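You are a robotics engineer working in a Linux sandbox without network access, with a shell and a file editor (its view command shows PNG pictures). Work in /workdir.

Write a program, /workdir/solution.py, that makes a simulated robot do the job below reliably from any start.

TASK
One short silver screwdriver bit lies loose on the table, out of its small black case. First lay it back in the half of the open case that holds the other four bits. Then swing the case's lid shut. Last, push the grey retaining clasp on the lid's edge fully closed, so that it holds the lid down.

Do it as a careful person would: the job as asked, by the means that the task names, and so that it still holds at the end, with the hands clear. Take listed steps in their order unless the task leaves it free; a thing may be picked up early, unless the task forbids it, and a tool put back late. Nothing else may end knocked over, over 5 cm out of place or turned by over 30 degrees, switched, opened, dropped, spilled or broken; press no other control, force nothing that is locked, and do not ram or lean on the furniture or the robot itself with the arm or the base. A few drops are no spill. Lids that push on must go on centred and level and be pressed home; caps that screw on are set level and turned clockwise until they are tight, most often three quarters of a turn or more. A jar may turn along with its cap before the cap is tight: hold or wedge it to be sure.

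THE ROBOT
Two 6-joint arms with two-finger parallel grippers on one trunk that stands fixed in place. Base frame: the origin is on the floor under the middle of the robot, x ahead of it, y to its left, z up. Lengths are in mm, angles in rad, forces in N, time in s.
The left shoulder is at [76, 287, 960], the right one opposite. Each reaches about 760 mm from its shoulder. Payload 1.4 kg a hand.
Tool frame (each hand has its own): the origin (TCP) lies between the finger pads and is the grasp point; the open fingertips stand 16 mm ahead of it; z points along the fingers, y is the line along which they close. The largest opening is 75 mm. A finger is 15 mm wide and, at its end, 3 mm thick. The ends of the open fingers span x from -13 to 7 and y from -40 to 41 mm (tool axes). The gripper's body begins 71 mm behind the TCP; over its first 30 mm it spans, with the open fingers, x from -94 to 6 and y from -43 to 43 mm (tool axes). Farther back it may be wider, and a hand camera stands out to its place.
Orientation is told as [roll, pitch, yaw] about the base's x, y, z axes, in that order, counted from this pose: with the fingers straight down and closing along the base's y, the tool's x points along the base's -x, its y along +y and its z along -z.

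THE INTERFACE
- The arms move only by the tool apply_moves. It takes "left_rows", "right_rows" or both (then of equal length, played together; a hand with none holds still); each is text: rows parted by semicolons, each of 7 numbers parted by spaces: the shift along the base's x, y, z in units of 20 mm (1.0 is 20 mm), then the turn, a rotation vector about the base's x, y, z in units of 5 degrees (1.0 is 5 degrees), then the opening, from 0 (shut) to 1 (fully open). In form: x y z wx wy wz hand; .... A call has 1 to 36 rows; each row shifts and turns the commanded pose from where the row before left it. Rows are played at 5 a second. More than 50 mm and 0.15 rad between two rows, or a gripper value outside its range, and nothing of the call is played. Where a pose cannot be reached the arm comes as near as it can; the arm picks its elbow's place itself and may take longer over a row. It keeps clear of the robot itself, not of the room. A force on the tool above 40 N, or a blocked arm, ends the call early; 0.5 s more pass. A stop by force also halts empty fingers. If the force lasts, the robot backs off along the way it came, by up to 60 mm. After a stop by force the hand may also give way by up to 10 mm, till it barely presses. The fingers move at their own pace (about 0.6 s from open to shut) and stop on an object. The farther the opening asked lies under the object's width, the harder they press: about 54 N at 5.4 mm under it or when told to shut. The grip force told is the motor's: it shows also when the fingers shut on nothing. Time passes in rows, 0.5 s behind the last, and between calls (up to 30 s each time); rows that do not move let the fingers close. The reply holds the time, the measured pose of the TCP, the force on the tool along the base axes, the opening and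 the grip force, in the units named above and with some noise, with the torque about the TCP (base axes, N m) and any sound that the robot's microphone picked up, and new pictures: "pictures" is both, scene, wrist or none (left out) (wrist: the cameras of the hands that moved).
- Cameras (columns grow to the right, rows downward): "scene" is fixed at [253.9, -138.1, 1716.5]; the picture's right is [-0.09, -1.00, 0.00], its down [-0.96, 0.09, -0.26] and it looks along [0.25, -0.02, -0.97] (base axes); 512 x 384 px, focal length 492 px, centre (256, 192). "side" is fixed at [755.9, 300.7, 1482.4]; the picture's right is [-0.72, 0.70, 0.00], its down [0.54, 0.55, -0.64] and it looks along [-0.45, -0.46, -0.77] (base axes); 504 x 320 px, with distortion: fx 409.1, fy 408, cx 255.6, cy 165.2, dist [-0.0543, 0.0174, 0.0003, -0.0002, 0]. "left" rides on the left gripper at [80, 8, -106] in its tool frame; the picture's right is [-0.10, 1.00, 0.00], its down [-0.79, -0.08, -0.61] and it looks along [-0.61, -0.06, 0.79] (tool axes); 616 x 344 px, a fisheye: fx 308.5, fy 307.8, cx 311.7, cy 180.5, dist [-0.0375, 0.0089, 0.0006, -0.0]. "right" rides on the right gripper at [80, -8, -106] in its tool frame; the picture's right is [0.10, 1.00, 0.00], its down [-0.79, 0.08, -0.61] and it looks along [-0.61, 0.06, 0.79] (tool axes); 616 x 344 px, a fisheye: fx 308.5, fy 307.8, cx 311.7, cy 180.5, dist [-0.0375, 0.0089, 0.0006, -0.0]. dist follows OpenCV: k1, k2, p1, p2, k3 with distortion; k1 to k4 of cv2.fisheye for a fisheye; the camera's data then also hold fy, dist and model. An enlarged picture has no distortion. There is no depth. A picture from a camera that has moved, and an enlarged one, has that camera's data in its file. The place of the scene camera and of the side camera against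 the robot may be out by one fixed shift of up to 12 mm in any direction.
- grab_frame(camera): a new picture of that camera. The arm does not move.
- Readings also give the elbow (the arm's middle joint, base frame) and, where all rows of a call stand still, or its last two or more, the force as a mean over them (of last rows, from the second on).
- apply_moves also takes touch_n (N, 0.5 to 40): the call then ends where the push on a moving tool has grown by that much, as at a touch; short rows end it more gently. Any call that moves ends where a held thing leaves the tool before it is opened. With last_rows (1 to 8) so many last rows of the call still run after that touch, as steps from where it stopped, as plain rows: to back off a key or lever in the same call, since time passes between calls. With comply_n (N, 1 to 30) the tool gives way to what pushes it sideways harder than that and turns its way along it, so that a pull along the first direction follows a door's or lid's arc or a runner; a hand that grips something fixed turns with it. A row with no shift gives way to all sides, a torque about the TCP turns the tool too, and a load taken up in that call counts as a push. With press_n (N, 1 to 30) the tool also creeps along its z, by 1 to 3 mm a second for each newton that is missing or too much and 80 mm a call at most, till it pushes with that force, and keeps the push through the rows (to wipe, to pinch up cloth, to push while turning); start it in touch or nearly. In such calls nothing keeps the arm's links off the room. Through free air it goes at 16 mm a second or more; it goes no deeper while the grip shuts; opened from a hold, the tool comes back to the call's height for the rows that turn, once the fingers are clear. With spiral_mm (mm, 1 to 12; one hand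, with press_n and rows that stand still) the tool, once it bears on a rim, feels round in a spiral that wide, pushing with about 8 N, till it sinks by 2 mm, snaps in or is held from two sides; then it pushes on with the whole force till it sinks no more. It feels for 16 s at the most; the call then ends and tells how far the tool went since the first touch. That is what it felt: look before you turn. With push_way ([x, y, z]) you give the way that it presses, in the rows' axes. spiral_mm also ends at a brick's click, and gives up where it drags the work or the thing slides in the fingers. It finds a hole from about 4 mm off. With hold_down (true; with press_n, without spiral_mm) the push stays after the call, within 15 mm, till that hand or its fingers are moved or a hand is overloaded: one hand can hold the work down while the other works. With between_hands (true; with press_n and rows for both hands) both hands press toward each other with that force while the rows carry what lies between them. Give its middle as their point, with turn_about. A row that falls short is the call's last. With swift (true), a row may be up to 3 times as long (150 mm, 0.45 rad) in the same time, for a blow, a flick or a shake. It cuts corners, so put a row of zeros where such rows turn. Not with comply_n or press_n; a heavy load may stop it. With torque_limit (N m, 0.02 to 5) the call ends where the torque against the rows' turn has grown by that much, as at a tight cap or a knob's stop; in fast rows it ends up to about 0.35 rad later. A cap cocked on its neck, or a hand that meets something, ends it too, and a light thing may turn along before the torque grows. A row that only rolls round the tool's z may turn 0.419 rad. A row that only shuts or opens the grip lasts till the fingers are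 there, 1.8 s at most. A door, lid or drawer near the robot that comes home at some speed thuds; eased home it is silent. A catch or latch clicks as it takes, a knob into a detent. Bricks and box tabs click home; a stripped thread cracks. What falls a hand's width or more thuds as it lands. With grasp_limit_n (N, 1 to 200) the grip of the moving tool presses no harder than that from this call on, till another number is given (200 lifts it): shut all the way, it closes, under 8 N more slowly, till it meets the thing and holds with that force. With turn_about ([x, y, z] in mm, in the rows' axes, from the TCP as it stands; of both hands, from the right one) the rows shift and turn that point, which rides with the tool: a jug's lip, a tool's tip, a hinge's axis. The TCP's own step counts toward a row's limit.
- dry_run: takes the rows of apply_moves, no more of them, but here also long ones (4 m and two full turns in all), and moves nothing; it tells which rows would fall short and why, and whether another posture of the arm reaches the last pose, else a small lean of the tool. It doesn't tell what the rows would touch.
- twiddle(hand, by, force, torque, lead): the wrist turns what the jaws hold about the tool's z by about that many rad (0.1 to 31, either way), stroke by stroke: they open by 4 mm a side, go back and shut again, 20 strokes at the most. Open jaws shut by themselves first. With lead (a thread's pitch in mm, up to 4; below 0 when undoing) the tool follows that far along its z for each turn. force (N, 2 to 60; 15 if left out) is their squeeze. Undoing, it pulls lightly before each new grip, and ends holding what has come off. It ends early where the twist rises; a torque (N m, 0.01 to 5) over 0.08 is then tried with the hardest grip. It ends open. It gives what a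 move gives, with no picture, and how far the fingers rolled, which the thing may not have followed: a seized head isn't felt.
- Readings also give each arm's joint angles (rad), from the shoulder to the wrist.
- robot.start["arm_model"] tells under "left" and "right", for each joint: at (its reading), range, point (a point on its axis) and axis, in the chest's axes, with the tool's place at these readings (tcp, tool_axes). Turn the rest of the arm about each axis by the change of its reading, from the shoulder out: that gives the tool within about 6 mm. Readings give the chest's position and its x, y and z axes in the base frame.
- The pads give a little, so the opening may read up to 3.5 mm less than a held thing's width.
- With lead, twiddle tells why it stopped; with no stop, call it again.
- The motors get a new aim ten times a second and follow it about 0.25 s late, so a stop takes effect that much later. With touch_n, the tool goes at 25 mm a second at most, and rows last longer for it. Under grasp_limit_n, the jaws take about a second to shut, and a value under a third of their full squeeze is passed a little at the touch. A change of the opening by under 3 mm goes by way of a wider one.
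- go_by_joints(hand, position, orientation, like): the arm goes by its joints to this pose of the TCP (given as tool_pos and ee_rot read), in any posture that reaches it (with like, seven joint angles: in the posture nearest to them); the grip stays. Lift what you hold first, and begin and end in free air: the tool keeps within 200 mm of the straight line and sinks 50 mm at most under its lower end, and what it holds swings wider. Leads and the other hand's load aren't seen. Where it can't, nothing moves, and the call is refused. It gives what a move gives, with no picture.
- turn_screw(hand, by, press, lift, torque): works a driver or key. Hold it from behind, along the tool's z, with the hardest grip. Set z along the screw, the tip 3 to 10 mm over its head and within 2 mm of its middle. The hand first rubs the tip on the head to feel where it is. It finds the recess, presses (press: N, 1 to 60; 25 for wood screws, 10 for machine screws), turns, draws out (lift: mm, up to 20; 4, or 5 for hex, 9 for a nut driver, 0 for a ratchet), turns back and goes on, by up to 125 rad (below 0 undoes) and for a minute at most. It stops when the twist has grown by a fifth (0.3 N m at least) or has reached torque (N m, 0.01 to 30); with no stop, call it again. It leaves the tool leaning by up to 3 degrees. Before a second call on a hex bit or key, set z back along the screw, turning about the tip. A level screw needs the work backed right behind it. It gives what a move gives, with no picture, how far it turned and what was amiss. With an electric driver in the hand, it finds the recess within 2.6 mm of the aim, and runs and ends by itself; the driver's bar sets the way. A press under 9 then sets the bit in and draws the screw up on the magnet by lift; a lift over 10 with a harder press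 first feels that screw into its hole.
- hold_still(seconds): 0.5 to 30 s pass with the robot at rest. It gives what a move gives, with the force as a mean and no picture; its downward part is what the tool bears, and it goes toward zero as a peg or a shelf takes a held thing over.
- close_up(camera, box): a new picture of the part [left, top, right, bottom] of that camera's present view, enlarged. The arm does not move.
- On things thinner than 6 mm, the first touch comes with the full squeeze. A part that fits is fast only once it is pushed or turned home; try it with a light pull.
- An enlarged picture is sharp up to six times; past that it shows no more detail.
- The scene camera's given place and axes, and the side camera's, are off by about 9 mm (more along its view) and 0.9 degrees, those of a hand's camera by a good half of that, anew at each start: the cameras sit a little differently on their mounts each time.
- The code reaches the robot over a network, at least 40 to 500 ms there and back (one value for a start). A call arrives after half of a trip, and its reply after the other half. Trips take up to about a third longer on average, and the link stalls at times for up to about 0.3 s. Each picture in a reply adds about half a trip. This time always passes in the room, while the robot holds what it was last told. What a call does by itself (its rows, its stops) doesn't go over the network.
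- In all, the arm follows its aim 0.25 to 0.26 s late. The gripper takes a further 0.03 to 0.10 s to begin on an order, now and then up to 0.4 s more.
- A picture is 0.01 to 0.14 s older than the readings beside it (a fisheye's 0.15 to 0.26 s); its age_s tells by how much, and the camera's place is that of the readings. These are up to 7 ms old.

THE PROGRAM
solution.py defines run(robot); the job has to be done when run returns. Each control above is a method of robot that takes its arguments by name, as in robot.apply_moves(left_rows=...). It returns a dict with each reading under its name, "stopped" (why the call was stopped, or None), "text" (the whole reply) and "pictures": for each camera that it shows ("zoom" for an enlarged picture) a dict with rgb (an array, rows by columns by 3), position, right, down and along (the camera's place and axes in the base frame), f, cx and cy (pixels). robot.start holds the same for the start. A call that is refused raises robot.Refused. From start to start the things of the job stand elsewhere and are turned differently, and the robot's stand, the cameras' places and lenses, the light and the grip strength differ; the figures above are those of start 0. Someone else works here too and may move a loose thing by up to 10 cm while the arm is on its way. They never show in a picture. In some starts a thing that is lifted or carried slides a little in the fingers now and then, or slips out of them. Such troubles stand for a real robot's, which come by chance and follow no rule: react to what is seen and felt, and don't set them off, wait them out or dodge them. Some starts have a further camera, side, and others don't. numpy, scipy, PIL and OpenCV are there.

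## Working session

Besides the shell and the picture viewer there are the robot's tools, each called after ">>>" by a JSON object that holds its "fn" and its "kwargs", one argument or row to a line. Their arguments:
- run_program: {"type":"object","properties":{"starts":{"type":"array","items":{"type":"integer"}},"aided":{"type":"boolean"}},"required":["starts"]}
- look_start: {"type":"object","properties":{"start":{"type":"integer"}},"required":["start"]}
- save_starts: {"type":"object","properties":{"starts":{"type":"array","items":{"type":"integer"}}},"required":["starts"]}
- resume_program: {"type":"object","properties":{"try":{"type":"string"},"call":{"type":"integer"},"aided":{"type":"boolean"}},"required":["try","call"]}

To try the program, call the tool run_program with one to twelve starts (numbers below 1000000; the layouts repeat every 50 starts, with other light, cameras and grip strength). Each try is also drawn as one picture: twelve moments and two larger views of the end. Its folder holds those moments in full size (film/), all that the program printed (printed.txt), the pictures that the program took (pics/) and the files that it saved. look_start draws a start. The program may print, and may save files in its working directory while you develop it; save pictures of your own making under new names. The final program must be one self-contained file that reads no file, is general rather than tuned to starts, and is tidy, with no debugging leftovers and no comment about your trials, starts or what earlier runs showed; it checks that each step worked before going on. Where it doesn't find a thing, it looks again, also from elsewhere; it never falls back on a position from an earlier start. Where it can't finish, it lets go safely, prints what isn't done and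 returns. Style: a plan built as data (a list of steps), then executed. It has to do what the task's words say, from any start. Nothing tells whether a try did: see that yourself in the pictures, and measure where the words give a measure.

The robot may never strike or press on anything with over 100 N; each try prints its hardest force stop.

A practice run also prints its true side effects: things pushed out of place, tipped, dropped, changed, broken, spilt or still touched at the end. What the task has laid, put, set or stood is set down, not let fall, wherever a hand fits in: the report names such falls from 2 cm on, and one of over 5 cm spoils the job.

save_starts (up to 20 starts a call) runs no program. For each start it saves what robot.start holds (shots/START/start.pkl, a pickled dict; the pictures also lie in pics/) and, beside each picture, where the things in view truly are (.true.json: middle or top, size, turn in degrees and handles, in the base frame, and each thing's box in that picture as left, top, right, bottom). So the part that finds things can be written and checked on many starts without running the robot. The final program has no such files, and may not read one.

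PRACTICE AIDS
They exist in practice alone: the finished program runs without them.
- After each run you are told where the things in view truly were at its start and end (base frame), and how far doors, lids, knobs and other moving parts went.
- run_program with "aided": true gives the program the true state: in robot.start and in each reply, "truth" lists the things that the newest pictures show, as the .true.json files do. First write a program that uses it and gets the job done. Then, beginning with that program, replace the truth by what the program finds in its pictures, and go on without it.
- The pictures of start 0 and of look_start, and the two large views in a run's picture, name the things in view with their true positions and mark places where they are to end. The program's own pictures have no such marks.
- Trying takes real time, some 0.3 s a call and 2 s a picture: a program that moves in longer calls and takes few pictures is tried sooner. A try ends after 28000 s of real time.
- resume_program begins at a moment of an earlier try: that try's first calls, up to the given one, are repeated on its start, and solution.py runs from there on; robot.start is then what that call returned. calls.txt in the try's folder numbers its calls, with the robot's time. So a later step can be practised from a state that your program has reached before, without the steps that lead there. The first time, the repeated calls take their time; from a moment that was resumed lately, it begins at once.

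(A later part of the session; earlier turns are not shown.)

```bash
cd /workdir && cat src/c_arm.py
```

```text
# ---------------------------------------------------------------- arms

class Arm:
    """One arm: its kinematics, its moves and its hand camera."""

    FRICTION = np.array([3, 12, 9.5, 6, 1.5, 4]) / 1000    # how far each joint trails its aim, rad
    ROOMY = 22, np.array([0.2, 0.1, 0.25, 0.03, 0.2, 0.2])  # reach (mm) and joint travel (rad) that plans leave
    TIGHT = 12, np.array([0.05, 0.05, 0.25, 0.03, 0.05, 0.05])  # and that moves leave

    def __init__(self, robot, side):
        self.robot, self.side = robot, side
        self.handy = 45 if side == 'right' else -45     # the yaw at which its wrist has most room
        model = robot.start['arm_model'][side]
        chest = pose(np.array(robot.start['chest axes']).T, robot.start['chest position'])
        self.real = np.linalg.norm(model['axis'], axis=1) > 0.5
        self.zero, self.range = np.array(model['at'])[self.real], np.array(model['range'])[self.real]
        self.pivots = apply(chest, model['point'])[self.real]
        self.axes = unit(np.array(model['axis'])[self.real] @ chest[:3, :3].T)
        self.tool = chest @ pose(Rotation.from_matrix(np.array(model['tool_axes']).T).as_matrix(), model['tcp'])
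        self.lag = np.zeros(6)      # the joints' aims less their readings
        self.skew = np.eye(3)       # the hand's true orientation against the one that is read
        self.heard = ''
        self.case = None            # where this arm's readings put the case
        self.grip = FULL_OPENING
        self.read(robot.start)
        self.picture = robot.start['pictures'][side]
        self.mount = inverse(self.pose) @ View(self.picture).place
        self.calibrated = False

    def read(self, reply):
        rot = Rotation.from_euler('xyz', reply[self.side + '_ee_rot']).as_matrix() @ FINGERS_DOWN
        self.pose = skewed(pose(rot, reply[self.side + '_tool_pos']), self.skew)
        self.opening = reply[self.side + '_opening']
        self.force = np.array(reply[self.side + '_contact_force'])
        self.joints = self.solve(self.pose, np.array(reply[self.side + '_joint angles'])[self.real])[0]

    @property
    def tip(self):
        return apply(self.pose, TIP)

    def forward(self, joints):
        """The tool's pose as it would be read, and the Jacobian."""
        frame, pivots, axes = np.eye(4), [], []
        turns = turn(self.axes * (joints - self.zero)[:, None])
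        for pivot, axis, rot in zip(self.pivots, self.axes, turns):
            pivots.append(apply(frame, pivot))
            axes.append(frame[:3, :3] @ axis)
            frame = frame @ about(pivot, rot)
        frame = frame @ self.tool
        return frame, np.vstack([np.cross(axes, frame[:3, 3] - pivots).T, np.transpose(axes)])

    def solve(self, target, joints=None):
        """The joint angles nearest to this pose, and by how much they miss it."""
        joints, target = self.zero if joints is None else joints, skewed(target, self.skew.T)
        weight = np.array([1, 1, 1, 200, 200, 200.0])
        for _ in range(25):
            frame, jacobian = self.forward(joints)
            miss, jacobian = step_between(frame, target) * weight, jacobian * weight[:, None]
            if np.linalg.norm(miss) < 0.02:
                break
            change = jacobian.T @ np.linalg.solve(jacobian @ jacobian.T + 9 * np.eye(6), miss)
            joints = np.clip(joints + change / max(1, 2.5 * np.abs(change).max()), *self.range.T)
        return joints, np.linalg.norm(miss)

    def outward(self, target):
        return unit((apply(target, (-44, 0, -180)) - self.pivots[0]) * (1, 1, 0))

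    def reaches(self, target, margins=ROOMY):
        """Whether this pose is reached with some reach to spare and the joints clear of their ends."""
        spare, clearance = margins
        joints, miss = self.solve(shifted(target, spare * (self.outward(target) + 0.5 * Z)))
        room = np.minimum(joints - self.range[:, 0], self.range[:, 1] - joints)
        return miss < 0.5 and (room > clearance).all()

    def within_reach(self, target):
        """The pose itself, or else with the fingers leaning outward as little as it takes to reach it."""
        axis, point = np.cross(self.outward(target), Z), apply(target, TIP)
        for lean in (*range(12), *range(12, 41, 2)):
            leaning = about(point, spin(axis, lean)) @ target
            if self.reaches(leaning, self.TIGHT):
                return leaning
        raise Trouble(f'the {self.side} arm cannot reach that far')

    def play(self, steps):
        """Send steps (shift, rotation vector) as rows; returns why the call was stopped, if it was."""
        rows = [' '.join(f'{v:.5f}' for v in (*step[:3] / 20, *np.degrees(step[3:]) / 5, self.grip / FULL_OPENING))
                for step in steps]
        for first in range(0, len(rows), 36):
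            reply = self.robot.apply_moves(**{self.side + '_rows': ';'.join(rows[first:first + 36])})
            self.read(reply)
            self.heard += ''.join(line for line in reply['text'].splitlines() if line.startswith('heard'))
            if reply['stopped']:
                return reply['stopped']
        return None

    def follow(self, path, pressing=False):
        """Go through these poses, a row each, leading every joint by its friction.

        What is left at the end counts as sag and is made up for, unless the hand is pressing.
        """
        joints, steps = self.joints, []
        aim = moved(skewed(self.pose, self.skew.T), self.forward(joints)[1] @ self.lag)
        for target in map(self.within_reach, path):
            there = self.solve(target, joints)[0]
            moving = np.abs(there - joints) > 0.0015
            way = np.sign(there - joints)
            lead = np.clip(0.5 * (self.FRICTION + way * self.lag), self.FRICTION, 1.35 * self.FRICTION)
            self.lag = np.where(moving, way * lead, np.clip(self.lag, -1.7 * self.FRICTION, 1.7 * self.FRICTION))
            joints = np.where(moving, there, joints)
            next_aim = moved(skewed(target, self.skew.T), self.forward(there)[1] @ self.lag)
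            steps += split(step_between(aim, next_aim))
            aim = next_aim
        stopped = self.play(steps)
        self.lag += there - self.joints
        if not pressing:
            self.lag = np.clip(self.lag, -1.7 * self.FRICTION, 1.7 * self.FRICTION)
        if stopped:
            self.lag[:] = 0
            raise Trouble(f'the {self.side} arm was stopped: {stopped}')

    def line(self, target, step):
        """Poses from here to the target: straight for the fingertips, or by the joints for a wide turn."""
        target = self.within_reach(target)
        first, last = self.joints, self.solve(target)[0]
        end, angle = apply(target, TIP), angle_between(self.pose, target)
        count = int(max(np.linalg.norm(end - self.tip) / step, np.abs(last - first)[[0, 3, 4, 5]].sum() / 0.11)) + 1
        path = []
        for share in np.arange(1, count) / count:
            point = self.tip + share * (end - self.tip)
            rot = turn(share * step_between(self.pose, target)[3:]) @ self.pose[:3, :3]
            if angle > 20:
                frame = skewed(self.forward(first + share * (last - first))[0], self.skew)
                rot, point[:2] = frame[:3, :3], apply(frame, TIP)[:2]
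            path.append(tip_at(point, rot))
        return path + [target]

    def move(self, target, step=30, pressing=False):
        self.follow(self.line(target, step), pressing)

    def rise(self, height, step=15):
        """Go straight up till the fingertips are at least this high over the table."""
        if self.tip[2] < TABLE_Z + height - 3:
            self.move(shifted(self.pose, (TABLE_Z + height - self.tip[2]) * Z), step)

    def miss(self, target):
        return np.linalg.norm(self.tip - apply(target, TIP)) + 0.4 * angle_between(self.pose, self.within_reach(target))

    def settle(self, target, within=2.0, step=20):
        """Move, and then work off what friction and sag have left."""
        for _ in range(3):
            self.move(target, step)
            if self.miss(target) < within:
                return

    def touch_down(self, expected):
        """Lower the fingers till they rest lightly on what is under them, at about the expected height."""
        above, stalls = self.pose, 0
        for _ in range(10):
            height = self.tip[2]
            if height < expected - 16:
                break
            self.move(shifted(above, (height - 9 - apply(above, TIP)[2]) * Z), 3, pressing=True)
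            print('    touch', self.tip, self.force)  #dbg
            stalls = stalls + 1 if height - self.tip[2] < 5 else 0
            if stalls and height - self.tip[2] < 2.5 * stalls - 1.5:
                return
        raise Trouble(f'the {self.side} fingers met nothing under them')

    def set_grip(self, opening):
        self.grip = opening
        self.play([np.zeros(6)] * 3)

    def at_case(self, point, rot, opening=0):
        """The pose with the lower finger's end at this point of the case, as this hand has seen it."""
        rot = self.case.frame[:3, :3] @ rot
        return tip_at(apply(self.case.frame, point) + rot[:, 1] * np.sign(rot[2, 1]) * opening / 2, rot)

    def adopt(self, fit):
        """Take over a fit of the case. The case lies flat, so its tilt in the fit is the hand's own skew."""
        twist = about(self.tip, self.case.frame[:3, :3] @ fit.frame[:3, :3].T)
        if angle_between(twist, pose(self.skew.T)) > 14:
            raise Trouble(f'the {self.side} hand sees the case turned')
        self.case = Fit(twist @ fit.frame, fit.lid, fit.clasp)
        self.pose, self.skew = twist @ self.pose, twist[:3, :3] @ self.skew

    def look(self, points=None):
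        """A picture from the hand, enlarged round these points if any, with the hand itself hidden."""
        if points is None:
            picture = self.robot.grab_frame(camera=self.side)['pictures'][self.side]
        else:
            picture = enlarge(self.robot, self.side, View(self.picture, self.pose @ self.mount), points)
        view = View(picture, self.pose @ self.mount)
        view.hide(hand_solids(self.opening), self.pose, 2.5)
        return view

    def calibrate(self):
        """Correct the camera's place on the hand by where it sees the open fingertips."""
        apexes = np.array([[6.0, side * (self.opening / 2 + 1.3), 11.6] for side in (-1, 1)])
        view = self.look(apply(self.pose, prism(-12, 18, -self.opening / 2 - 18, self.opening / 2 + 18, -8, 24)))
        view.place = self.mount
        body = view.paint(hand_solids(self.opening), np.eye(4)) > 0
        seen = [finger_apex(view, view.pixels(apex), body) for apex in apexes]
        if seen[0] is None or seen[1] is None:
            return False
        rays = view.rays(np.array(seen))
        rays /= (rays @ unit(self.mount[:3, 2] * [1, 0, 1]))[:, None]
        across = rays[1] - rays[0]
        eye = apexes.mean(0) - rays.mean(0) * (apexes[1, 1] - apexes[0, 1]) / np.linalg.norm(across)
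        if np.linalg.norm(eye - self.mount[:3, 3]) > 22 or unit(across)[1] < np.cos(np.radians(3)):
            return False
        self.mount, self.calibrated = pose(self.mount[:3, :3], eye), True
        return True


def step_between(a, b):
    return np.r_[b[:3, 3] - a[:3, 3], rotvec_of(b[:3, :3] @ a[:3, :3].T)]


def split(step):
    """A step as so many equal rows as keep within a row's limits."""
    count = int(max(np.linalg.norm(step[:3]) / 48, np.linalg.norm(step[3:]) / 0.145)) + 1
    return [step / count] * count


def moved(frame, step):
    return pose(turn(step[3:]) @ frame[:3, :3], frame[:3, 3] + step[:3])


def skewed(frame, rot):
    """A tool pose turned about its fingertips."""
    return about(apply(frame, TIP), rot) @ frame


def tip_at(point, rot):
    """The tool pose with this orientation that has the fingertips at this point."""
    return pose(rot, np.asarray(point) - rot @ TIP)


def facing(yaw, lean=0.0, toward=0.0):
    """Fingers down and turned by `yaw`, then pointing by `lean` toward the heading `toward`."""
    return spin(spin(Z, toward) @ -Y, lean) @ spin(Z, yaw) @ FINGERS_DOWN


def rolled(yaw, pitch, roll):
    """Fingers down at this yaw, pitched away from the hand's camera, then rolled about a held bit."""
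    return spin(spin(Z, yaw) @ X, roll) @ facing(yaw, pitch, yaw)


def enlarge(robot, camera, view, points):
    """An enlarged picture of the part of `view` that holds these points."""
    spots = view.pixels(points)
    low = np.clip(spots.min(0), 0, view.size - 24).astype(int)
    high = np.clip(spots.max(0), low + 24, view.size).astype(int)
    return robot.close_up(camera=camera, box=[*low.tolist(), *high.tolist()])['pictures']['zoom']
```

```bash
cd /workdir && cat src/d_job.py
```

```text
# ---------------------------------------------------------------- the job

class Job:
    """What is known of the scene, and the actions that the plan is made of."""

    PARKING = {'left': [(380, 370, 890), (380, 300, 890), (350, 430, 900), (370, 240, 890)],
               'right': [(370, -410, 890), (380, -330, 890), (360, -470, 890), (360, -250, 890)]}
    LOOKOUTS = [('right', (330, -270, 960)), ('right', (330, -80, 960)), ('left', (330, 120, 960))]
    STANDING = 112              # the angle at about which the hinge's friction can hold the lid

    def __init__(self, robot):
        self.robot = robot
        self.arms = {side: Arm(robot, side) for side in ('left', 'right')}
        self.fixed = {name: View(robot.start['pictures'][name])
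                      for name in ('scene', 'side') if name in robot.start['pictures']}
        self.case = None            # as the last wide look showed it
        self.case_seen = False      # whether the last search for it found it
        self.bias = np.zeros(3)     # from there to where the hands find it
        self.first_top = None       # the open case from above, before anything was moved
        self.slot = None            # x of the empty slot
        self.shaft = None           # a shaft that has since appeared in or by the case, in the case frame
        self.bit = None             # the loose bit: origin in its middle, x toward its dark tip
        self.picker = None          # the arm that carries it
        self.pitch = None           # of its hand, and that hand's orientation against the bit and against the case
        self.pick_rot = self.lay_rot = None
        self.taken_at = None        # the pose in which that arm took it, for as long as it is held
        self.overhang = 0.0         # of the held bit's middle, from the fingers toward the hand's camera
        self.tipward = 1            # 1 if its dark tip points toward that camera, else -1
        self.latched = False

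    # ---- looking from afar

    def look(self, camera, points=None):
        if camera in self.arms:
            return self.arms[camera].look(points)
        if points is None:
            view = View(self.robot.grab_frame(camera=camera)['pictures'][camera])
        else:
            view = View(enlarge(self.robot, camera, self.fixed[camera], points))
        for arm in self.arms.values():
            view.hide(hand_solids(arm.opening) + [CAMERA_STALK], arm.pose, 22)
        return view

    def survey(self, finds):
        """Try one camera after another: the fixed ones, then the hands' from above the table."""
        if any(map(finds, self.fixed)):
            return True
        for side, point in self.LOOKOUTS:
            self.arms[side].move(tip_at(point, facing(0)))
            found = finds(side) or finds('scene')
            self.park(self.arms[side])
            if found:
                return True
        return False

    def find_case(self):
        self.case_seen = False
        self.case_seen = self.survey(self.shows_case)
        if not self.case_seen:
            raise Trouble('the case was not found')

    def shows_case(self, camera):
        """Look for the case where it last was, and then all over the table."""
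        if self.case and self.examine_case(camera, self.case.frame, 0.78):
            return True
        shapes = [(102, 11, range(0, 360, 10))]         # far edge, height, yaws to try
        if self.case:
            shapes.append((35, 22, heading(self.case.frame[:3, 0]) + np.arange(-60, 61, 10)))
        view = self.look(camera)
        guesses = [(*search(view, pose(at=(480, 0, TABLE_Z + height)), 330, 3, yaws, rate_case(far)), height)
                   for far, height, yaws in shapes]
        print('  case', camera, [round(float(g[0]), 2) for g in guesses])  #dbg
        return any(score > 0.3 and self.examine_case(camera, shifted(frame, -height * Z), 0.6)
                   for score, frame, height in sorted(guesses, key=lambda guess: -guess[0]))

    def examine_case(self, camera, frame, least_score):
        """Whether an enlarged picture shows the case about here; if so, note its state."""
        view = self.look(camera, apply(frame, prism(-95, 95, -85, 150, 0, 45)))
        states = [(0, 0), (180, 0), (180, 85), (self.STANDING, 0)] if self.case else [(0, 0)]
        fit = best_fit(view, [Fit(frame, *state) for state in states])
        print('  fit %.2f %d lid %d clasp %.0f' % (fit.score, fit.count, fit.lid, fit.clasp), fit.frame[:3, 3], 'yaw %.0f' % heading(fit.frame[:3, 0]))  #dbg
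        if fit.score < least_score:
            return False
        self.case = Fit(pose(spin(Z, heading(fit.frame[:3, 0])), on_table(view, fit.frame[:3, 3])), fit.lid, fit.clasp)
        for arm in self.arms.values():
            arm.case = Fit(shifted(self.case.frame, self.bias), fit.lid, fit.clasp)
        if fit.lid < 20:
            top = top_view(view, fit.frame)
            if self.first_top is None:
                self.first_top, self.slot = top, emptiest_slot(top)
            self.shaft = new_shaft(self.first_top, top)
        return True

    def shows_bit(self, camera):
        plane = pose(at=(440, -100, TABLE_Z + BIT_RADIUS))
        score, bit = search(self.look(camera), plane, 380, 1.5, range(0, 360, 10), rate_bit)
        print('  bit', camera, '%.2f' % score, bit[:3, 3], heading(bit[:3, 0]))  #dbg
        self.bit = shifted(bit, self.bias * (camera == 'scene'))
        return score > 0.3

    def bit_is_astray(self):
        """Whether the bit has come to lie on the case or hard by it."""
        return self.shaft is not None and abs(self.shaft[0, 3]) < 80 and -62 < self.shaft[1, 3] < 136

    def find_bit(self):
        if self.bit_is_astray():
            self.bit = self.arms['right'].case.frame @ self.shaft
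        elif not self.survey(self.shows_bit):
            raise Trouble('the loose bit was not found')

    # ---- looking from close by

    def see_case(self, arm, margin=0, lids=None):
        """Fit the case in this hand's picture; with `lids`, from each of these guesses at the lid's angle."""
        guesses = [Fit(arm.case.frame, lid, arm.case.clasp) for lid in lids or [arm.case.lid]]
        corners = np.concatenate([solid for guess in guesses for solid in guess.solids()])
        low, high = corners.min(0) - 20 - margin, corners.max(0) + 20 + margin
        view = arm.look(apply(arm.case.frame, prism(low[0], high[0], low[1], high[1], 0, high[2] - margin)))
        for other in self.arms.values():
            if other is not arm and np.linalg.norm(other.tip - arm.tip) < 200:
                view.hide(hand_solids(other.opening), arm.case.frame @ inverse(other.case.frame) @ other.pose, 6)
        fit = best_fit(view, guesses)
        print('  %s sees %.2f %d lid %.0f clasp %.0f tip' % (arm.side, fit.score, fit.count, fit.lid, fit.clasp), apply(inverse(fit.frame), arm.tip), 'skew', np.degrees(rotvec_of(arm.case.frame[:3, :3] @ fit.frame[:3, :3].T @ arm.skew)))  #dbg
        if fit.score < 0.5 or fit.count < 50:
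            raise Trouble(f'the {arm.side} hand does not see the case where it should be')
        arm.adopt(fit)
        bias = (arm.case.frame[:3, 3] - self.case.frame[:3, 3]) * (1, 1, 0)
        if np.linalg.norm(bias) < 50:
            self.bias = bias

    def approach(self, arm, point, rot, opening=0):
        """Come to a place well clear of the case, and find the case from there."""
        for margin in (35, 15, 15, 15):
            arm.move(arm.at_case(point, rot, opening))
            self.see_case(arm, margin)
            if arm.miss(arm.at_case(point, rot, opening)) < 12:
                return
        raise Trouble(f'the {arm.side} hand does not get a steady view of the case')

    def aim(self, arm, point, rot, within, opening=0, step=20):
        """Bring the hand to a point of the case, looking till it is there."""
        for _ in range(5):
            arm.settle(arm.at_case(point, rot, opening), step=step)
            self.see_case(arm)
            miss = arm.miss(arm.at_case(point, rot, opening))
            if miss < within:
                return
        if miss > 2 * within:
            raise Trouble(f'the {arm.side} hand does not come to rest at its place')

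    def see_bit(self, floor, reach):
        """Find the bit within `reach` of where it was. `floor` is the table's height as this arm reads it."""
        plane = pose(self.bit[:3, :3], (*self.bit[:2, 3], floor + 5))
        view = self.picker.look(apply(plane, prism(-reach - 32, reach + 32, -reach - 32, reach + 32, 0, 0)))
        if reach > 20:
            plane = search(view, plane, reach, 1, range(-32, 33, 4), rate_bar)[1]
        score, plane = search(view, plane, min(reach, 18), 0.5, np.arange(-12, 13, 1.5), rate_bar)
        middle, clearness = shaft_middle(view, plane)
        print('  hand sees bit %.2f' % score, apply(inverse(self.picker.pose), plane[:3, 3]), '%.1f shaft %.1f (%.2f)' % (heading(plane[:3, 0]), middle, clearness))  #dbg
        if score + clearness / 2 < 0.44:
            raise Trouble('the hand does not see the bit where it should be')
        if clearness > 0.15 and abs(middle + SHAFT_TO_MIDDLE) < 8:
            plane = plane @ pose(at=(middle + SHAFT_TO_MIDDLE) * X)
        self.bit = shifted(plane, (BIT_RADIUS - 5) * Z)

    def check_hold(self):
        print('  hold', self.picker.opening)  #dbg
        if not 3 < self.picker.opening < 8:
            raise Trouble('the bit is not between the fingers')

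    def see_held_bit(self, over_table=False):
        """Measure how far the bit overhangs the fingers. Its dark tip shows only over the table."""
        self.check_hold()
        level = self.picker.pose[:3, :3] @ rolled(0, self.pitch, 0).T @ spin(Z, 180)
        line = pose(level, self.picker.tip + level[:, 2] * (2 * BIT_RADIUS - 5 * np.sin(np.radians(self.pitch))))
        view = self.picker.look(apply(line, prism(-45, 45, -25, 25, 0, 0)))
        middle, clearness = shaft_middle(view, line)
        beyond = view.redraw(view.warm, line, middle + np.arange(21, 30), [-0.5, 0, 0.5]).mean()
        print('  held: prior %.1f %d shaft %.1f (%.2f) beyond %.2f' % (self.overhang, self.tipward, middle, clearness, beyond))  #dbg
        if clearness > 0.15:
            if over_table:
                self.tipward = 1 if beyond < 0.5 else -1
            self.overhang = middle + SHAFT_TO_MIDDLE * self.tipward

    # ---- getting ready

    def park(self, arm):
        """Draw the fingers back the way they point, and take the hand up and out of the cameras' way."""
        parked = tip_at(self.PARKING[arm.side][0], facing(0, 10))
        if arm.miss(parked) > 20:
            if arm.tip[2] < TABLE_Z + 60:
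                arm.move(shifted(arm.pose, -30 * arm.pose[:3, 2]), 10)
            arm.rise(70)
            arm.grip = 55
            arm.move(parked)

    def clear_hands(self):
        for arm in self.arms.values():
            self.park(arm)

    def calibrate_hands(self):
        for arm in self.arms.values():
            for point in self.PARKING[arm.side]:
                if not arm.calibrated:
                    arm.grip = 55
                    arm.move(tip_at(point, facing(0, 10)))
                    arm.calibrate()
            if not arm.calibrated:
                raise Trouble(f'the {arm.side} camera does not show its fingertips')

    def is_ready(self):
        return self.case_seen and all(arm.calibrated for arm in self.arms.values())

    # ---- the bit

    def over_bit(self, height, rot=None):
        """The pose with the fingertips at this height over the bit's shaft."""
        point = 0 if self.bit_is_astray() else -4, 0, height - BIT_RADIUS
        return self.bit @ tip_at(point, self.pick_rot if rot is None else rot)

    def grasp(self, arm, pitch, roll):
        """An orientation against the bit, with this lean, in which the arm can take it, or None."""
        yaws = sorted((0, 180), key=lambda yaw: abs(heading(self.bit[:3, :3] @ spin(Z, yaw - arm.handy) @ X)))
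        rots = (rolled(yaw, pitch, sign * roll) for yaw, sign in product(yaws, (1, -1)))
        return next((rot for rot in rots if arm.reaches(self.over_bit(0, rot))), None)

    def choose_grasp(self):
        """Choose the arm and the lean of its hand so that it reaches both the bit and the empty slot."""
        leans = sorted(product((0, 10, 20, 30), range(0, 31, 5), range(0, 36, 5)),
                       key=lambda lean: 0.4 * lean[0] + lean[0] ** 2 / 25 + 2 * lean[1] + 1.2 * lean[2])
        for side in ('right', 'left') if self.bit[1, 3] < 100 else ('left', 'right'):
            arm = self.arms[side]
            takes = lru_cache(lambda *lean: self.grasp(arm, *lean))
            lays = lru_cache(lambda *lean: arm.reaches(arm.at_case((self.slot, 0, 15), rolled(*lean))))
            for (pitch, pick_roll, lay_roll), yaw, sign in product(leans, (90, -90), (1, -1)):
                if takes(pitch, pick_roll) is not None and lays(yaw, pitch, sign * lay_roll):
                    self.picker, self.pitch = arm, pitch
                    self.pick_rot, self.lay_rot = takes(pitch, pick_roll), rolled(yaw, pitch, sign * lay_roll)
                    print('  plan', side, pitch, pick_roll, sign * lay_roll, yaw)  #dbg
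                    return
        raise Trouble('no arm reaches both the bit and the case')

    def visit_slot(self):
        """See with the empty hand where the slot is, so that the bit can be carried there low."""
        self.picker.grip = 20
        self.approach(self.picker, (self.slot, 0, 55), self.lay_rot)

    def hover(self, floor):
        """Come over the bit and find it from there; it may have been moved meanwhile."""
        arm = self.picker
        for _ in range(4):
            arm.move(self.over_bit(65) @ pose(at=-12 * X))
            self.see_bit(floor, 50)
            if not arm.reaches(self.over_bit(0)):
                self.choose_grasp()
                if self.picker is not arm:
                    raise Trouble('the bit now lies nearer to the other arm')
            if arm.miss(self.over_bit(65)) < 35:
                return
        raise Trouble('the hand does not get a steady view of the bit')

    def straddle_on_table(self):
        """Set the open fingers down on the table on both sides of the bit."""
        arm = self.picker
        floor = self.bit[2, 3] = arm.case.frame[2, 3]
        self.hover(floor)
        arm.move(self.over_bit(50))
        arm.settle(self.over_bit(26), within=3)
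        self.see_bit(floor, 18)
        arm.settle(self.over_bit(24))
        for _ in range(4):
            arm.touch_down(floor)
            floor = arm.tip[2] - 0.3 - 5.5 * np.sin(np.radians(self.pitch))
            self.see_bit(floor, 14)
            along, across, _ = apply(inverse(self.bit), arm.tip)
            askew = np.degrees(np.arcsin(arm.pose[:3, 1] @ self.bit[:3, 0]))
            print('  at bit', along, across, askew, 'floor', floor, arm.case.frame[2, 3])  #dbg
            if -12 < along < 2 and abs(across) < 4 and abs(askew) < 7:
                return
            arm.move(shifted(arm.pose, 12 * Z), 6)
            arm.settle(self.over_bit(12))
        raise Trouble('the fingers did not come to stand round the bit')

    def straddle_on_case(self):
        """Set the nearly shut fingers down on both sides of a bit that lies on the case or hard by it."""
        arm = self.picker
        self.bit = arm.case.frame @ self.shaft
        rot = arm.case.frame[:3, :3].T @ self.over_bit(0)[:3, :3]
        arm.grip = 13
        self.approach(arm, self.shaft[:3, 3] + 55 * Z, rot)
        self.aim(arm, self.shaft[:3, 3] + 24 * Z, rot, 2, step=10)
        self.bit = arm.case.frame @ self.shaft
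        arm.touch_down(self.bit[2, 3])

    def pick_bit(self):
        arm = self.picker
        if self.bit_is_astray():
            self.straddle_on_case()
        else:
            self.straddle_on_table()
        self.tipward = np.sign(arm.pose[:3, 0] @ self.bit[:3, 0])
        self.overhang = -apply(inverse(self.bit), arm.tip)[0] * self.tipward
        self.taken_at = arm.pose
        arm.set_grip(0)
        self.check_hold()
        arm.move(shifted(arm.pose, 32 * Z), 5)
        self.check_hold()

    def over_slot(self, height):
        """The place of the fingertips that has the held bit over the slot, a little away from the other bits."""
        return self.slot + np.sign(self.slot), -self.overhang * np.sign(self.lay_rot[1, 0]), height

    def lay_bit(self):
        arm = self.picker
        arm.move(arm.at_case((np.copysign(90, self.slot), 0, 34), self.lay_rot), 20)
        self.see_held_bit(over_table=True)
        self.aim(arm, self.over_slot(34), self.lay_rot, 6)
        self.aim(arm, self.over_slot(24), self.lay_rot, 3, step=8)
        self.see_held_bit()
        for _ in range(3):
            overhang = self.overhang
            self.aim(arm, self.over_slot(14), self.lay_rot, 2.5, step=4)
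            self.see_held_bit()
            if abs(self.overhang - overhang) < 2:
                break
        self.release(11)

    def release(self, opening):
        """Open the fingers, wider if they then still press on something, and lift them clear."""
        arm = self.picker
        arm.set_grip(opening)
        if arm.opening > opening + 2:
            arm.set_grip(arm.opening + 6)
        self.taken_at = None
        arm.move(shifted(arm.pose, 45 * Z), 6)

    def let_go(self):
        """Put a bit that is still held back where it was taken."""
        if self.taken_at is None:
            return
        arm, place = self.picker, apply(self.taken_at, TIP)
        if arm.opening > 3 and np.linalg.norm(arm.tip - place) > 8:
            arm.move(shifted(arm.pose, max(0, place[2] + 32 - arm.tip[2]) * Z), 6)
            arm.settle(shifted(self.taken_at, 32 * Z), within=3)
            arm.settle(shifted(self.taken_at, 2 * Z), step=5)
        self.release(max(13, arm.opening + 6))

    def bit_is_in(self):
        """Whether the new shaft, and the dark tip beyond it, lie within the walls round the other bits."""
        if self.shaft is None or self.lay_rot is None:
            return False
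        tipward = self.tipward * np.sign(self.shaft[:3, 0] @ self.lay_rot[:, 0])
        ends = apply(self.shaft, np.outer(SHAFT_TO_MIDDLE + np.array([-25, 25]), tipward * X))
        return (np.abs(ends[:, :2]) < (52, 33.5)).all()

    # ---- the lid

    def sides(self):
        """The arm on the hinge's side of the case, and the one on the catch's side."""
        return [self.arms[side] for side in ('left', 'right')[::1 if self.case.frame[1, 1] > 0 else -1]]

    def slant(self, arm, toward, lean, points, opening=0):
        """An orientation, leaning about toward this heading of the case, that reaches these points of it."""
        for swing, side in product(sorted(range(-45, 46, 5), key=abs), (90, -90)):
            rot = facing(toward + swing + side, lean, toward + swing)
            if all(arm.reaches(arm.at_case(point, rot, opening)) for point in points):
                print('  slant', arm.side, swing)  #dbg
                return rot
        raise Trouble(f'the {arm.side} arm cannot reach round the case')

    def swing_lid(self):
        """One hand lifts the lid by the clasp and tips it onto the other, which lowers it."""
        lifter, catcher = self.sides()
        lowering = [apply(lid_frame(angle), (20, 114, 17)) for angle in np.arange(140, 173, 3)]
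        landing = np.linspace((20, -44, 27), (20, -48, 5), 32)
        rot = self.slant(catcher, 90, 50, [lowering[0], landing[-1]])
        catcher.grip = 0
        self.approach(catcher, lowering[0] + (0, -20, 5), rot)
        self.aim(catcher, lowering[0], rot, 3)
        self.tip_lid(lifter, catcher)
        catcher.follow([catcher.at_case(point, rot) for point in lowering])
        catcher.follow([catcher.at_case(point, rot) for point in landing])
        catcher.move(catcher.at_case((20, -70, 14), rot), 3)
        tr(self.robot, 'lowered')  #dbg

    def tip_lid(self, arm, catcher):
        """Raise the lid with the lower finger behind the clasp, in stages, till it leans on the catcher."""
        def behind_clasp(angle):
            return apply(clasp_frame(angle, np.clip(arm.case.clasp, 0, 30)), (-23, 112 + angle / 64, 11))

        rot = self.slant(arm, -90, 50, [behind_clasp(angle) for angle in range(0, 136, 15)], 40)
        arm.grip = 40
        self.approach(arm, (-23, 140, 50), rot, 40)
        angle = max(0, arm.case.lid - 25)
        self.aim(arm, behind_clasp(angle) if angle else (-23, 135, 9), rot, 2.5, 40)
        if not angle:
            arm.move(arm.at_case((-23, 112, 8), rot, 40), 6)
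        for stage in (50, 85, 108, 128, 135):
            if stage <= angle:
                continue
            angles = np.linspace(angle, stage, int((stage - angle) / (4.5 if stage < 100 else 2.5)) + 2)[1:]
            arm.follow([arm.at_case(behind_clasp(angle), rot, 40) for angle in angles])
            tr(self.robot, 'stage %d' % stage)  #dbg
            angle = stage
            if stage >= 128 and self.lid_angle(catcher, (112, 124, 136)) > 126:
                return
            self.lid_angle(arm, (stage - 3,))
        raise Trouble('the lid did not tip over')

    def lid_angle(self, arm, guesses):
        """The lid's angle as this hand sees it, or NaN where its picture does not tell."""
        try:
            self.see_case(arm, lids=guesses)
        except Trouble:
            return np.nan
        return arm.case.lid

    def lid_is_down(self):
        return self.case.lid > 160

    # ---- the clasp

    def hold_lid(self):
        arm = self.sides()[0]
        arm.grip = 0
        rot = self.slant(arm, -90, 45, [(5, 10, 35), (5, 30, 70)])
        self.approach(arm, (5, 30, 70), rot)
        arm.settle(arm.at_case((5, 10, 46), rot), 3)
        arm.touch_down(arm.case.frame[2, 3] + 35)

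    def push_clasp(self):
        """The shut fingertips swing the clasp down and in, beside the catch, till it clicks."""
        arm = self.sides()[1]
        arm.grip = 0
        rot = self.slant(arm, 90, 45, [(22, -30, 5), (10, -75, 55)])
        self.approach(arm, (10, -75, 55), rot)
        self.aim(arm, (22, -49, 29), rot, 2.5)
        arm.heard = ''
        arc = [apply(clasp_frame(180, angle), (22, 118, 13.5)) for angle in range(0, 91, 10)]
        arm.follow([arm.at_case(point, rot) for point in arc], pressing=True)
        for y in (-33, -30, -27, -24):
            if 'click' not in arm.heard:
                tr(self.robot, 'no click yet %s' % apply(inverse(arm.case.frame), arm.tip))  #dbg
                arm.move(arm.at_case((22, y, 8), rot), 2, pressing=True)
        self.latched = 'click' in arm.heard
        arm.move(arm.at_case((22, -60, 14), rot), 8)
        arm.move(arm.at_case((10, -75, 45), rot))
        arm.case.clasp = 85
        self.see_case(arm)
        tr(self.robot, 'pushed')  #dbg
        self.latched |= arm.case.clasp > 86

    def clasp_is_closed(self):
        return self.latched and self.case.clasp > 60


Step = namedtuple('Step', 'goal actions done tries')

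PLAN = [
    Step('find the case', [Job.calibrate_hands], Job.is_ready, 4),
    Step('lay the bit in the case',
         [Job.find_bit, Job.choose_grasp, Job.visit_slot, Job.pick_bit, Job.lay_bit], Job.bit_is_in, 7),
    Step('swing the lid shut', [Job.swing_lid], Job.lid_is_down, 4),
    Step('push the clasp closed', [Job.hold_lid, Job.push_clasp], Job.clasp_is_closed, 4),
]
REVIEW = [Job.let_go, Job.clear_hands, Job.find_case]       # follows every try of a step


def attempt(job, goal, actions):
    """Do these actions in turn; tells whether all of them went through."""
    try:
        for action in actions:
            action(job)
    except (Trouble, job.robot.Refused) as trouble:
        print(f'{goal}: {trouble}')
        return False
    return True


def run(robot):
    job, tries = Job(robot), Counter()
    while True:
        number = next((n for n, step in enumerate(PLAN) if not step.done(job)), None)
        if number is None:
            print('Done: the bit is in the case, the lid is shut and the clasp is closed.')
            return
        step = PLAN[number]
        if tries[number] == step.tries:
            print('Not done:', '; '.join(step.goal for step in PLAN[number:]))
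            return
        tries[number] += 1
        print('STEP', step.goal)  #dbg
        attempt(job, step.goal, step.actions)
        if not any(attempt(job, step.goal, REVIEW) for _ in range(2)):
            job.case_seen = False
```

```bash
cd /workdir && cat runs/024_start102/dbg.txt | head -120; ls runs/024_start102 runs/024_start102/film; cat runs/024_start102/calls.txt | head -80
```

```text
STEP find the case
  case scene [0.64]
  fit 0.96 268 lid 0 clasp -1 [562.7   3.2 805.7] yaw -0
  new shaft 0.15 None
  TRUE review lid -0.0 clasp -0.0 case [550.0, 0.0, 803.0] -90.0 0
STEP lay the bit in the case
  bit scene 0.59 [ 483.  -226.1  803.2] 140.0
  plan right 0 0 -25 90
  right sees 0.95 165 lid 0 clasp 5 tip [-17.3   2.1  58.8] skew [-0.8 -0.  -1. ]
  right sees 0.80 132 lid 0 clasp 1 tip [-32.   -4.3  44.7] skew [-1.7 -0.9 -1.5]
  right sees 0.81 140 lid 0 clasp 1 tip [-32.8  -0.4  51.9] skew [-1.6 -1.4 -1.1]
  hand sees bit 0.78 [20.2 -3.4 68.3] 136.0 shaft -7.9 (0.74)
  hand sees bit 0.77 [ 3.9  0.9 39.3] 137.5 shaft -7.8 (0.78)
    touch [ 473.  -229.2  815.9] [-3.9 -0.6  0.9]
    touch [ 473.1 -228.7  807.7] [-1.4 -0.7  1.7]
    touch [ 477.1 -229.1  801.3] [-1.9  0.   0.8]
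    touch [ 477.6 -229.7  800.1] [-0.2  0.6  4.2]
    touch [ 477.4 -227.9  799.8] [ 2.1 -0.7  6.1]
  hand sees bit 0.66 [ 4.2 -2.2 11.2] 137.5 shaft -7.6 (0.52)
  at bit -4.583130599355798 -2.2827031675922456 0.31645947579224293 floor 799.5084785076147 800.3035311230021
  hold 5.7
  hold 5.7
  hold 5.7
  held: prior 4.6 1 shaft -2.6 (0.43) beyond 0.21
  right sees 0.83 139 lid 0 clasp 1 tip [-29.1   4.3  39.8] skew [-1.5  1.7 -1.5]
  right sees 0.76 123 lid 0 clasp 1 tip [-31.2   4.   32.5] skew [-1.3  3.4 -1.2]
  right sees 0.77 123 lid 0 clasp 1 tip [-30.4   4.7  27.3] skew [-1.3  4.2 -1.1]
  right sees 0.74 115 lid 0 clasp 1 tip [-33.3   2.1  21.7] skew [-1.2  3.9 -1.1]
  right sees 0.77 123 lid 0 clasp 1 tip [-30.5   4.6  25.9] skew [-1.2  4.2 -1.1]
  hold 5.7
  held: prior 5.4 1 shaft -2.8 (0.55) beyond 0.30
  right sees 0.73 115 lid 0 clasp 1 tip [-29.8   6.3  16.7] skew [-1.3  4.3 -1.3]
  right sees 0.72 111 lid 0 clasp 1 tip [-29.1   6.4  15.7] skew [-1.1  4.1 -1.2]
  right sees 0.71 112 lid 0 clasp 1 tip [-29.    6.5  15.6] skew [-1.2  4.1 -1.1]
  right sees 0.72 113 lid 0 clasp 1 tip [-29.7   5.8  16.5] skew [-1.2  4.2 -1.2]
  right sees 0.71 110 lid 0 clasp 1 tip [-28.8   6.2  15. ] skew [-1.2  4.  -1.4]
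  hold 5.7
  held: prior 5.2 1 shaft -2.6 (0.46) beyond 0.34
  fit 0.97 279 lid 0 clasp -1 [552.7  -0.5 805.7] yaw 1
  new shaft 0.75 (array([-28.,  11.]), 90)
  TRUE review lid 0.0 clasp -0.0 case [540.0, -4.0, 803.0] -89.0 0
STEP swing the lid shut
  slant right -10
  right sees 0.88 217 lid 0 clasp 0 tip [ 15.2 -39.9  71.8] skew [-2.   1.2 -1.6]
  right sees 0.70 175 lid 0 clasp -1 tip [ 18.8 -24.6  70.4] skew [-2.7  0.7 -2.2]
  slant left 5
  left sees 0.91 200 lid 0 clasp 2 tip [-31.4 131.5  61. ] skew [ 2.3 -4.  -0.2]
  left sees 0.91 205 lid 0 clasp 4 tip [-23.5 124.5  64.1] skew [ 2.5 -4.2 -0.4]
  left sees 0.90 210 lid 0 clasp 5 tip [-21.4 124.   25.4] skew [ 2.8 -4.6 -0.1]
  TRUE stage 50 lid 49.0 clasp 4.6 case [540.0, -4.0, 803.0] -89.0 0
  left sees 0.90 186 lid 49 clasp 4 tip [-22.7  74.5  87.2] skew [ 1.5 -4.6  0. ]
  TRUE stage 85 lid 83.5 clasp 5.0 case [540.0, -4.0, 803.0] -89.0 0
  left sees 0.71 163 lid 82 clasp 5 tip [-20.4  35.2 114.8] skew [ 0.6 -4.6  0.2]
  TRUE stage 108 lid 106.7 clasp 5.2 case [540.0, -4.0, 803.0] -89.0 0
  left sees 0.98 223 lid 105 clasp 6 tip [-19.7   1.  114.5] skew [ 0.5 -4.6  0.4]
  TRUE nudged lid 136.8 clasp 3.6 case [540.0, -4.0, 803.0] -89.0 0
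swing the lid shut: test: stop at 108
! 104 None ['heard: thud']
  fit 0.78 160 lid 180 clasp -1 [550.1  -2.  792. ] yaw 1
  TRUE review lid 180.0 clasp 1.9 case [540.0, -4.0, 803.0] -90.0 0
STEP push the clasp closed
  slant left 15
  left sees 0.96 199 lid 180 clasp -0 tip [ 9.2 30.4 67.5] skew [ 0.6 -4.5  0.6]
    touch [550.7   8.  839.7] [-2.   1.6  1.5]
    touch [552.    6.4 838.2] [1.8 0.1 4. ]
    touch [552.5   4.4 837.9] [0.3 0.3 2.9]
  slant right -15
  right sees 0.89 173 lid 180 clasp -4 tip [ 14.3 -72.7  52.3] skew [-2.6  0.9 -1.3]
  right sees 0.76 113 lid 180 clasp -8 tip [ 20.3 -47.3  27.3] skew [-2.9  0.4 -2.4]
  right sees 0.75 110 lid 180 clasp -8 tip [ 22.4 -48.   27.6] skew [-2.9  0.5 -2.2]
   ! 123 None ['heard: click']
  right sees 0.77 111 lid 180 clasp 90 tip [ 10.  -73.5  44.8] skew [-2.7  0.7 -2.5]
  TRUE pushed lid 180.0 clasp 90.0 case [541.0, -4.0, 803.0] -89.0 0
  fit 0.82 148 lid 180 clasp 82 [550.   -1.8 791.5] yaw 1
  TRUE review lid 180.0 clasp 90.0 case [540.0, -4.0, 803.0] -89.0 0
Done: the bit is in the case, the lid is shut and the clasp is closed.
runs/024_start102:
calls.txt
dbg.txt
film
film.png
fits.pkl
log.pkl
pics
printed.txt
solution.py

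runs/024_start102/film:
00_0s.png
01_7s.png
02_25s.png
03_36s.png
04_53s.png
05_64s.png
06_81s.png
07_95s.png
08_114s.png
09_128s.png
10_153s.png
11_171s.png
1 4.0 s apply_moves
2 4.1 s close_up
3 7.0 s apply_moves
4 7.0 s close_up
5 7.4 s grab_frame
6 7.7 s close_up
7 8.7 s grab_frame
8 8.8 s grab_frame
9 14.9 s apply_moves
10 14.9 s close_up
11 16.6 s apply_moves
12 16.7 s close_up
13 17.9 s apply_moves
14 18.0 s close_up
15 24.7 s apply_moves
16 24.8 s close_up
17 26.4 s apply_moves
18 27.3 s apply_moves
19 27.4 s close_up
20 28.6 s apply_moves
21 29.5 s apply_moves
22 30.3 s apply_moves
23 31.7 s apply_moves
24 33.1 s apply_moves
25 34.6 s apply_moves
26 36.1 s apply_moves
27 37.5 s apply_moves
28 37.6 s close_up
29 39.2 s apply_moves
30 41.2 s apply_moves
31 47.4 s apply_moves
32 47.5 s close_up
33 49.0 s apply_moves
34 49.8 s apply_moves
35 50.6 s apply_moves
36 50.7 s close_up
37 52.1 s apply_moves
38 52.9 s apply_moves
39 54.0 s apply_moves
40 54.1 s close_up
41 55.7 s apply_moves
42 56.5 s apply_moves
43 57.2 s apply_moves
44 57.3 s close_up
45 58.6 s apply_moves
46 59.4 s apply_moves
47 60.2 s apply_moves
48 60.2 s close_up
49 61.5 s apply_moves
50 61.6 s close_up
51 62.1 s close_up
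52 63.3 s apply_moves
53 64.1 s apply_moves
54 64.9 s apply_moves
55 65.0 s close_up
56 66.2 s apply_moves
57 67.0 s apply_moves
58 67.8 s apply_moves
59 67.9 s close_up
60 69.2 s apply_moves
61 70.0 s apply_moves
62 70.7 s apply_moves
63 70.8 s close_up
64 72.1 s apply_moves
65 72.9 s apply_moves
66 73.7 s apply_moves
67 73.8 s close_up
68 75.0 s apply_moves
69 75.8 s apply_moves
70 76.6 s apply_moves
71 76.7 s close_up
72 77.2 s close_up
73 78.7 s apply_moves
74 80.9 s apply_moves
75 82.1 s apply_moves
76 82.9 s apply_moves
77 87.5 s apply_moves
78 87.7 s close_up
79 89.8 s grab_frame
80 95.0 s apply_moves
```

```bash
cd /workdir && cat dev/ld.py dev/wrap.py; cat dev/t36.py
```

```text
import pickle,glob,sys
for f in sorted(glob.glob('/workdir/src/[a-y]_*.py')): exec(open(f).read())
np.set_printoptions(precision=1,suppress=True,linewidth=200)
class Fake:
    def __init__(s,st): s.start=st
def load(run): return pickle.load(open(glob.glob(f'/workdir/runs/{run}*/log.pkl')[0],'rb'))
def overlay(v,f,sc=1.0,txt=''):
    im=(255*(v.rgb[:,:,::-1]/255)**.65).astype('uint8').copy(); im[v.free<.5]=(im[v.free<.5]*[1.25,.9,.9]).clip(0,255)
    im=cv2.resize(im,None,fx=sc,fy=sc)
    if f is not None:
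        spots,edges,out,found,off=find_edges(v,f.solids(),f.frame,3); at=edges-off[:,None]*out
        for p,a,o in zip(at,found,off): cv2.circle(im,tuple(np.round((p+.5)*sc-.5).astype(int)),1,(0,255,0) if a and abs(o)<1.2 else (0,255,255) if a else (0,0,255),-1)
        txt+=' %.2f %d lid %.0f cl %.0f'%(f.score,f.count,f.lid,f.clasp)
    cv2.putText(im,txt,(4,16),0,.5,(255,0,0),2); return im
def sheet(ims,cols=3):
    H=max(x.shape[0] for x in ims); W=max(x.shape[1] for x in ims); a=[np.pad(x,((0,H-x.shape[0]),(0,W-x.shape[1]),(0,0))) for x in ims]
    while len(a)%cols: a.append(a[0]*0)
    cv2.imwrite('/workdir/m.png',np.vstack([np.hstack(a[i:i+cols]) for i in range(0,len(a),cols)]))
def fits(run):
    d=glob.glob(f'/workdir/runs/{run}')[0]; log=pickle.load(open(d+'/log.pkl','rb'))
    for n,place,free,guess,o,f in pickle.load(open(d+'/fits.pkl','rb')):
        pic=list(log[n][2]['pictures'].values())[0]; v=View(pic,place); v.free=np.unpackbits(free)[:v.free.size].reshape(v.free.shape).astype(np.float32)
        yield n,log[n][1]['camera'],v,Fit(**guess),o,Fit(**f)
def replay(run):
    """yields n,name,args,reply,arms with mounts/case fits as in the run"""
    d=glob.glob(f'/workdir/runs/{run}')[0]; log=pickle.load(open(d+'/log.pkl','rb'))
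    F={x[0]:x for x in pickle.load(open(d+'/fits.pkl','rb'))}
    arms={s:Arm(Fake(log[0][2]),s) for s in ('left','right')}
    for n,(name,a,r) in enumerate(log):
        if name=='apply_moves':
            for s in arms:
                if s+'_rows' in a: arms[s].read(r)
        if n in F and a.get('camera') in arms:
            A=arms[a['camera']]; A.mount=inverse(A.pose)@F[n][1]; A.case=Fit(**F[n][5])
        yield n,name,a,r,arms,log
def hview(arm,r):
    v=View(list(r['pictures'].values())[0],arm.pose@arm.mount); v.hide(hand_solids(arm.opening),arm.pose,2.5); return v
def tval(r,name,key='now'):
    return ([t.get(key) for t in r.get('truth',[]) if t['name']==name and key in t]+[np.nan])[0]
def replay2(run):
    """for runs >= 019: yields n, arm, view, guesses, recorded fit; caller adopts"""
    d=glob.glob(f'/workdir/runs/{run}')[0]; log=pickle.load(open(d+'/log.pkl','rb'))
    F={x[0]:x for x in pickle.load(open(d+'/fits.pkl','rb'))}
    arms={s:Arm(Fake(log[0][2]),s) for s in ('left','right')}
    for n,(name,a,r) in enumerate(log):
        if name=='apply_moves':
            for s in arms:
                if s+'_rows' in a: arms[s].read(r)
        if name=='close_up' and a['camera'] in arms:
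            A=arms[a['camera']]
            if not A.calibrated: A.robot.close_up=lambda **k:r; A.calibrate()
            elif n in F:
                _,place,free,g,states,f=F[n]; v=View(r['pictures']['zoom'],A.pose@A.mount); v.free=np.unpackbits(free)[:v.free.size].reshape(v.free.shape).astype(np.float32)
                A.case=Fit(**g)
                yield n,A,v,[Fit(g['frame'],*s) for s in states],Fit(**f)


import pickle,builtins,io
np.set_printoptions(precision=1,suppress=True,linewidth=200)
_out=io.StringIO(); _fits=[]
def print(*a,**k):
    builtins.print(*a,file=_out,**k)
    t=str(a[0])
    if not t.startswith((' ','STEP')): builtins.print(*a,**k)
_best_fit=best_fit
def best_fit(view,guesses):
    f=_best_fit(view,guesses); _fits.append((_spy.n,view.place,np.packbits(view.free>.5),guesses[0].__dict__.copy(),[(g.lid,g.clasp) for g in guesses],f.__dict__.copy())); return f
class Spy:
    def __init__(s,r): s._r=r; s.start=r.start; s.Refused=r.Refused; s.log=[('start',{},r.start)]; s.last=r.start; s.n=0
    def __getattr__(s,n):
        def f(**k):
            r=getattr(s._r,n)(**k); s.n+=1; s.log.append((n,k,r)); s.last=r
            ex=[x[:130] for x in r['text'].split('\n') if ('heard' in x or 'short' in x)]
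            if r['stopped'] or ex: print('   !' if not r['stopped'] and ex==['heard: click'] else '!',s.n,r['stopped'],ex)
            return r
        return f
    def save(s):
        pickle.dump(s.log,open('log.pkl','wb')); pickle.dump(_fits,open('fits.pkl','wb')); open('dbg.txt','w').write(_out.getvalue())
def truth(r):
    T={t['name']+('_top' if 'top' in t else ''):t for t in r.get('truth',[])}
    return T
experiment=run
def run(robot):
    global _spy
    _spy=s=Spy(robot)
    try: experiment(s)
    finally: s.save()
def tr(robot,tag=''):
    if 'truth' not in robot.start: return
    T=truth(robot.grab_frame(camera='side')) if 'side' in robot.start['pictures'] else {}
    if 'bit case lid' not in T: T=truth(robot.grab_frame(camera='scene'))
    g=lambda n,k:T.get(n,{}).get(k)
    print('  TRUE',tag,'lid',g('bit case lid','now'),'clasp',g('bit case clasp','now'),'case',g('bit case_top','top'),g('bit case_top','yaw'),g('bit case','tilt'))
exec(open('dev/ld.py').read())
ims=[]
for spec in sys.argv[1:]:
    run,N=spec.split(':')
    for n,cam,v,g,states,f in fits(run):
        if n==int(N):
            new=best_fit(v,[Fit(g.frame,*s) for s in states])
            p=v.pixels(apply(f.frame,np.concatenate(f.solids()))); lo=np.clip(p.min(0)-25,0,None).astype(int); hi=(p.max(0)+25).astype(int)
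            sc=440/max(hi-lo); im=overlay(v,new,sc); lo=(lo*sc).astype(int); hi=(hi*sc).astype(int); im=im[lo[1]:hi[1],lo[0]:hi[0]].copy()
            cv2.putText(im,spec[-7:]+' %.2f %d l%.0f c%.0f'%(new.score,new.count,new.lid,new.clasp),(4,16),0,.5,(255,0,0),2); ims.append(im)
sheet(ims,3)
```

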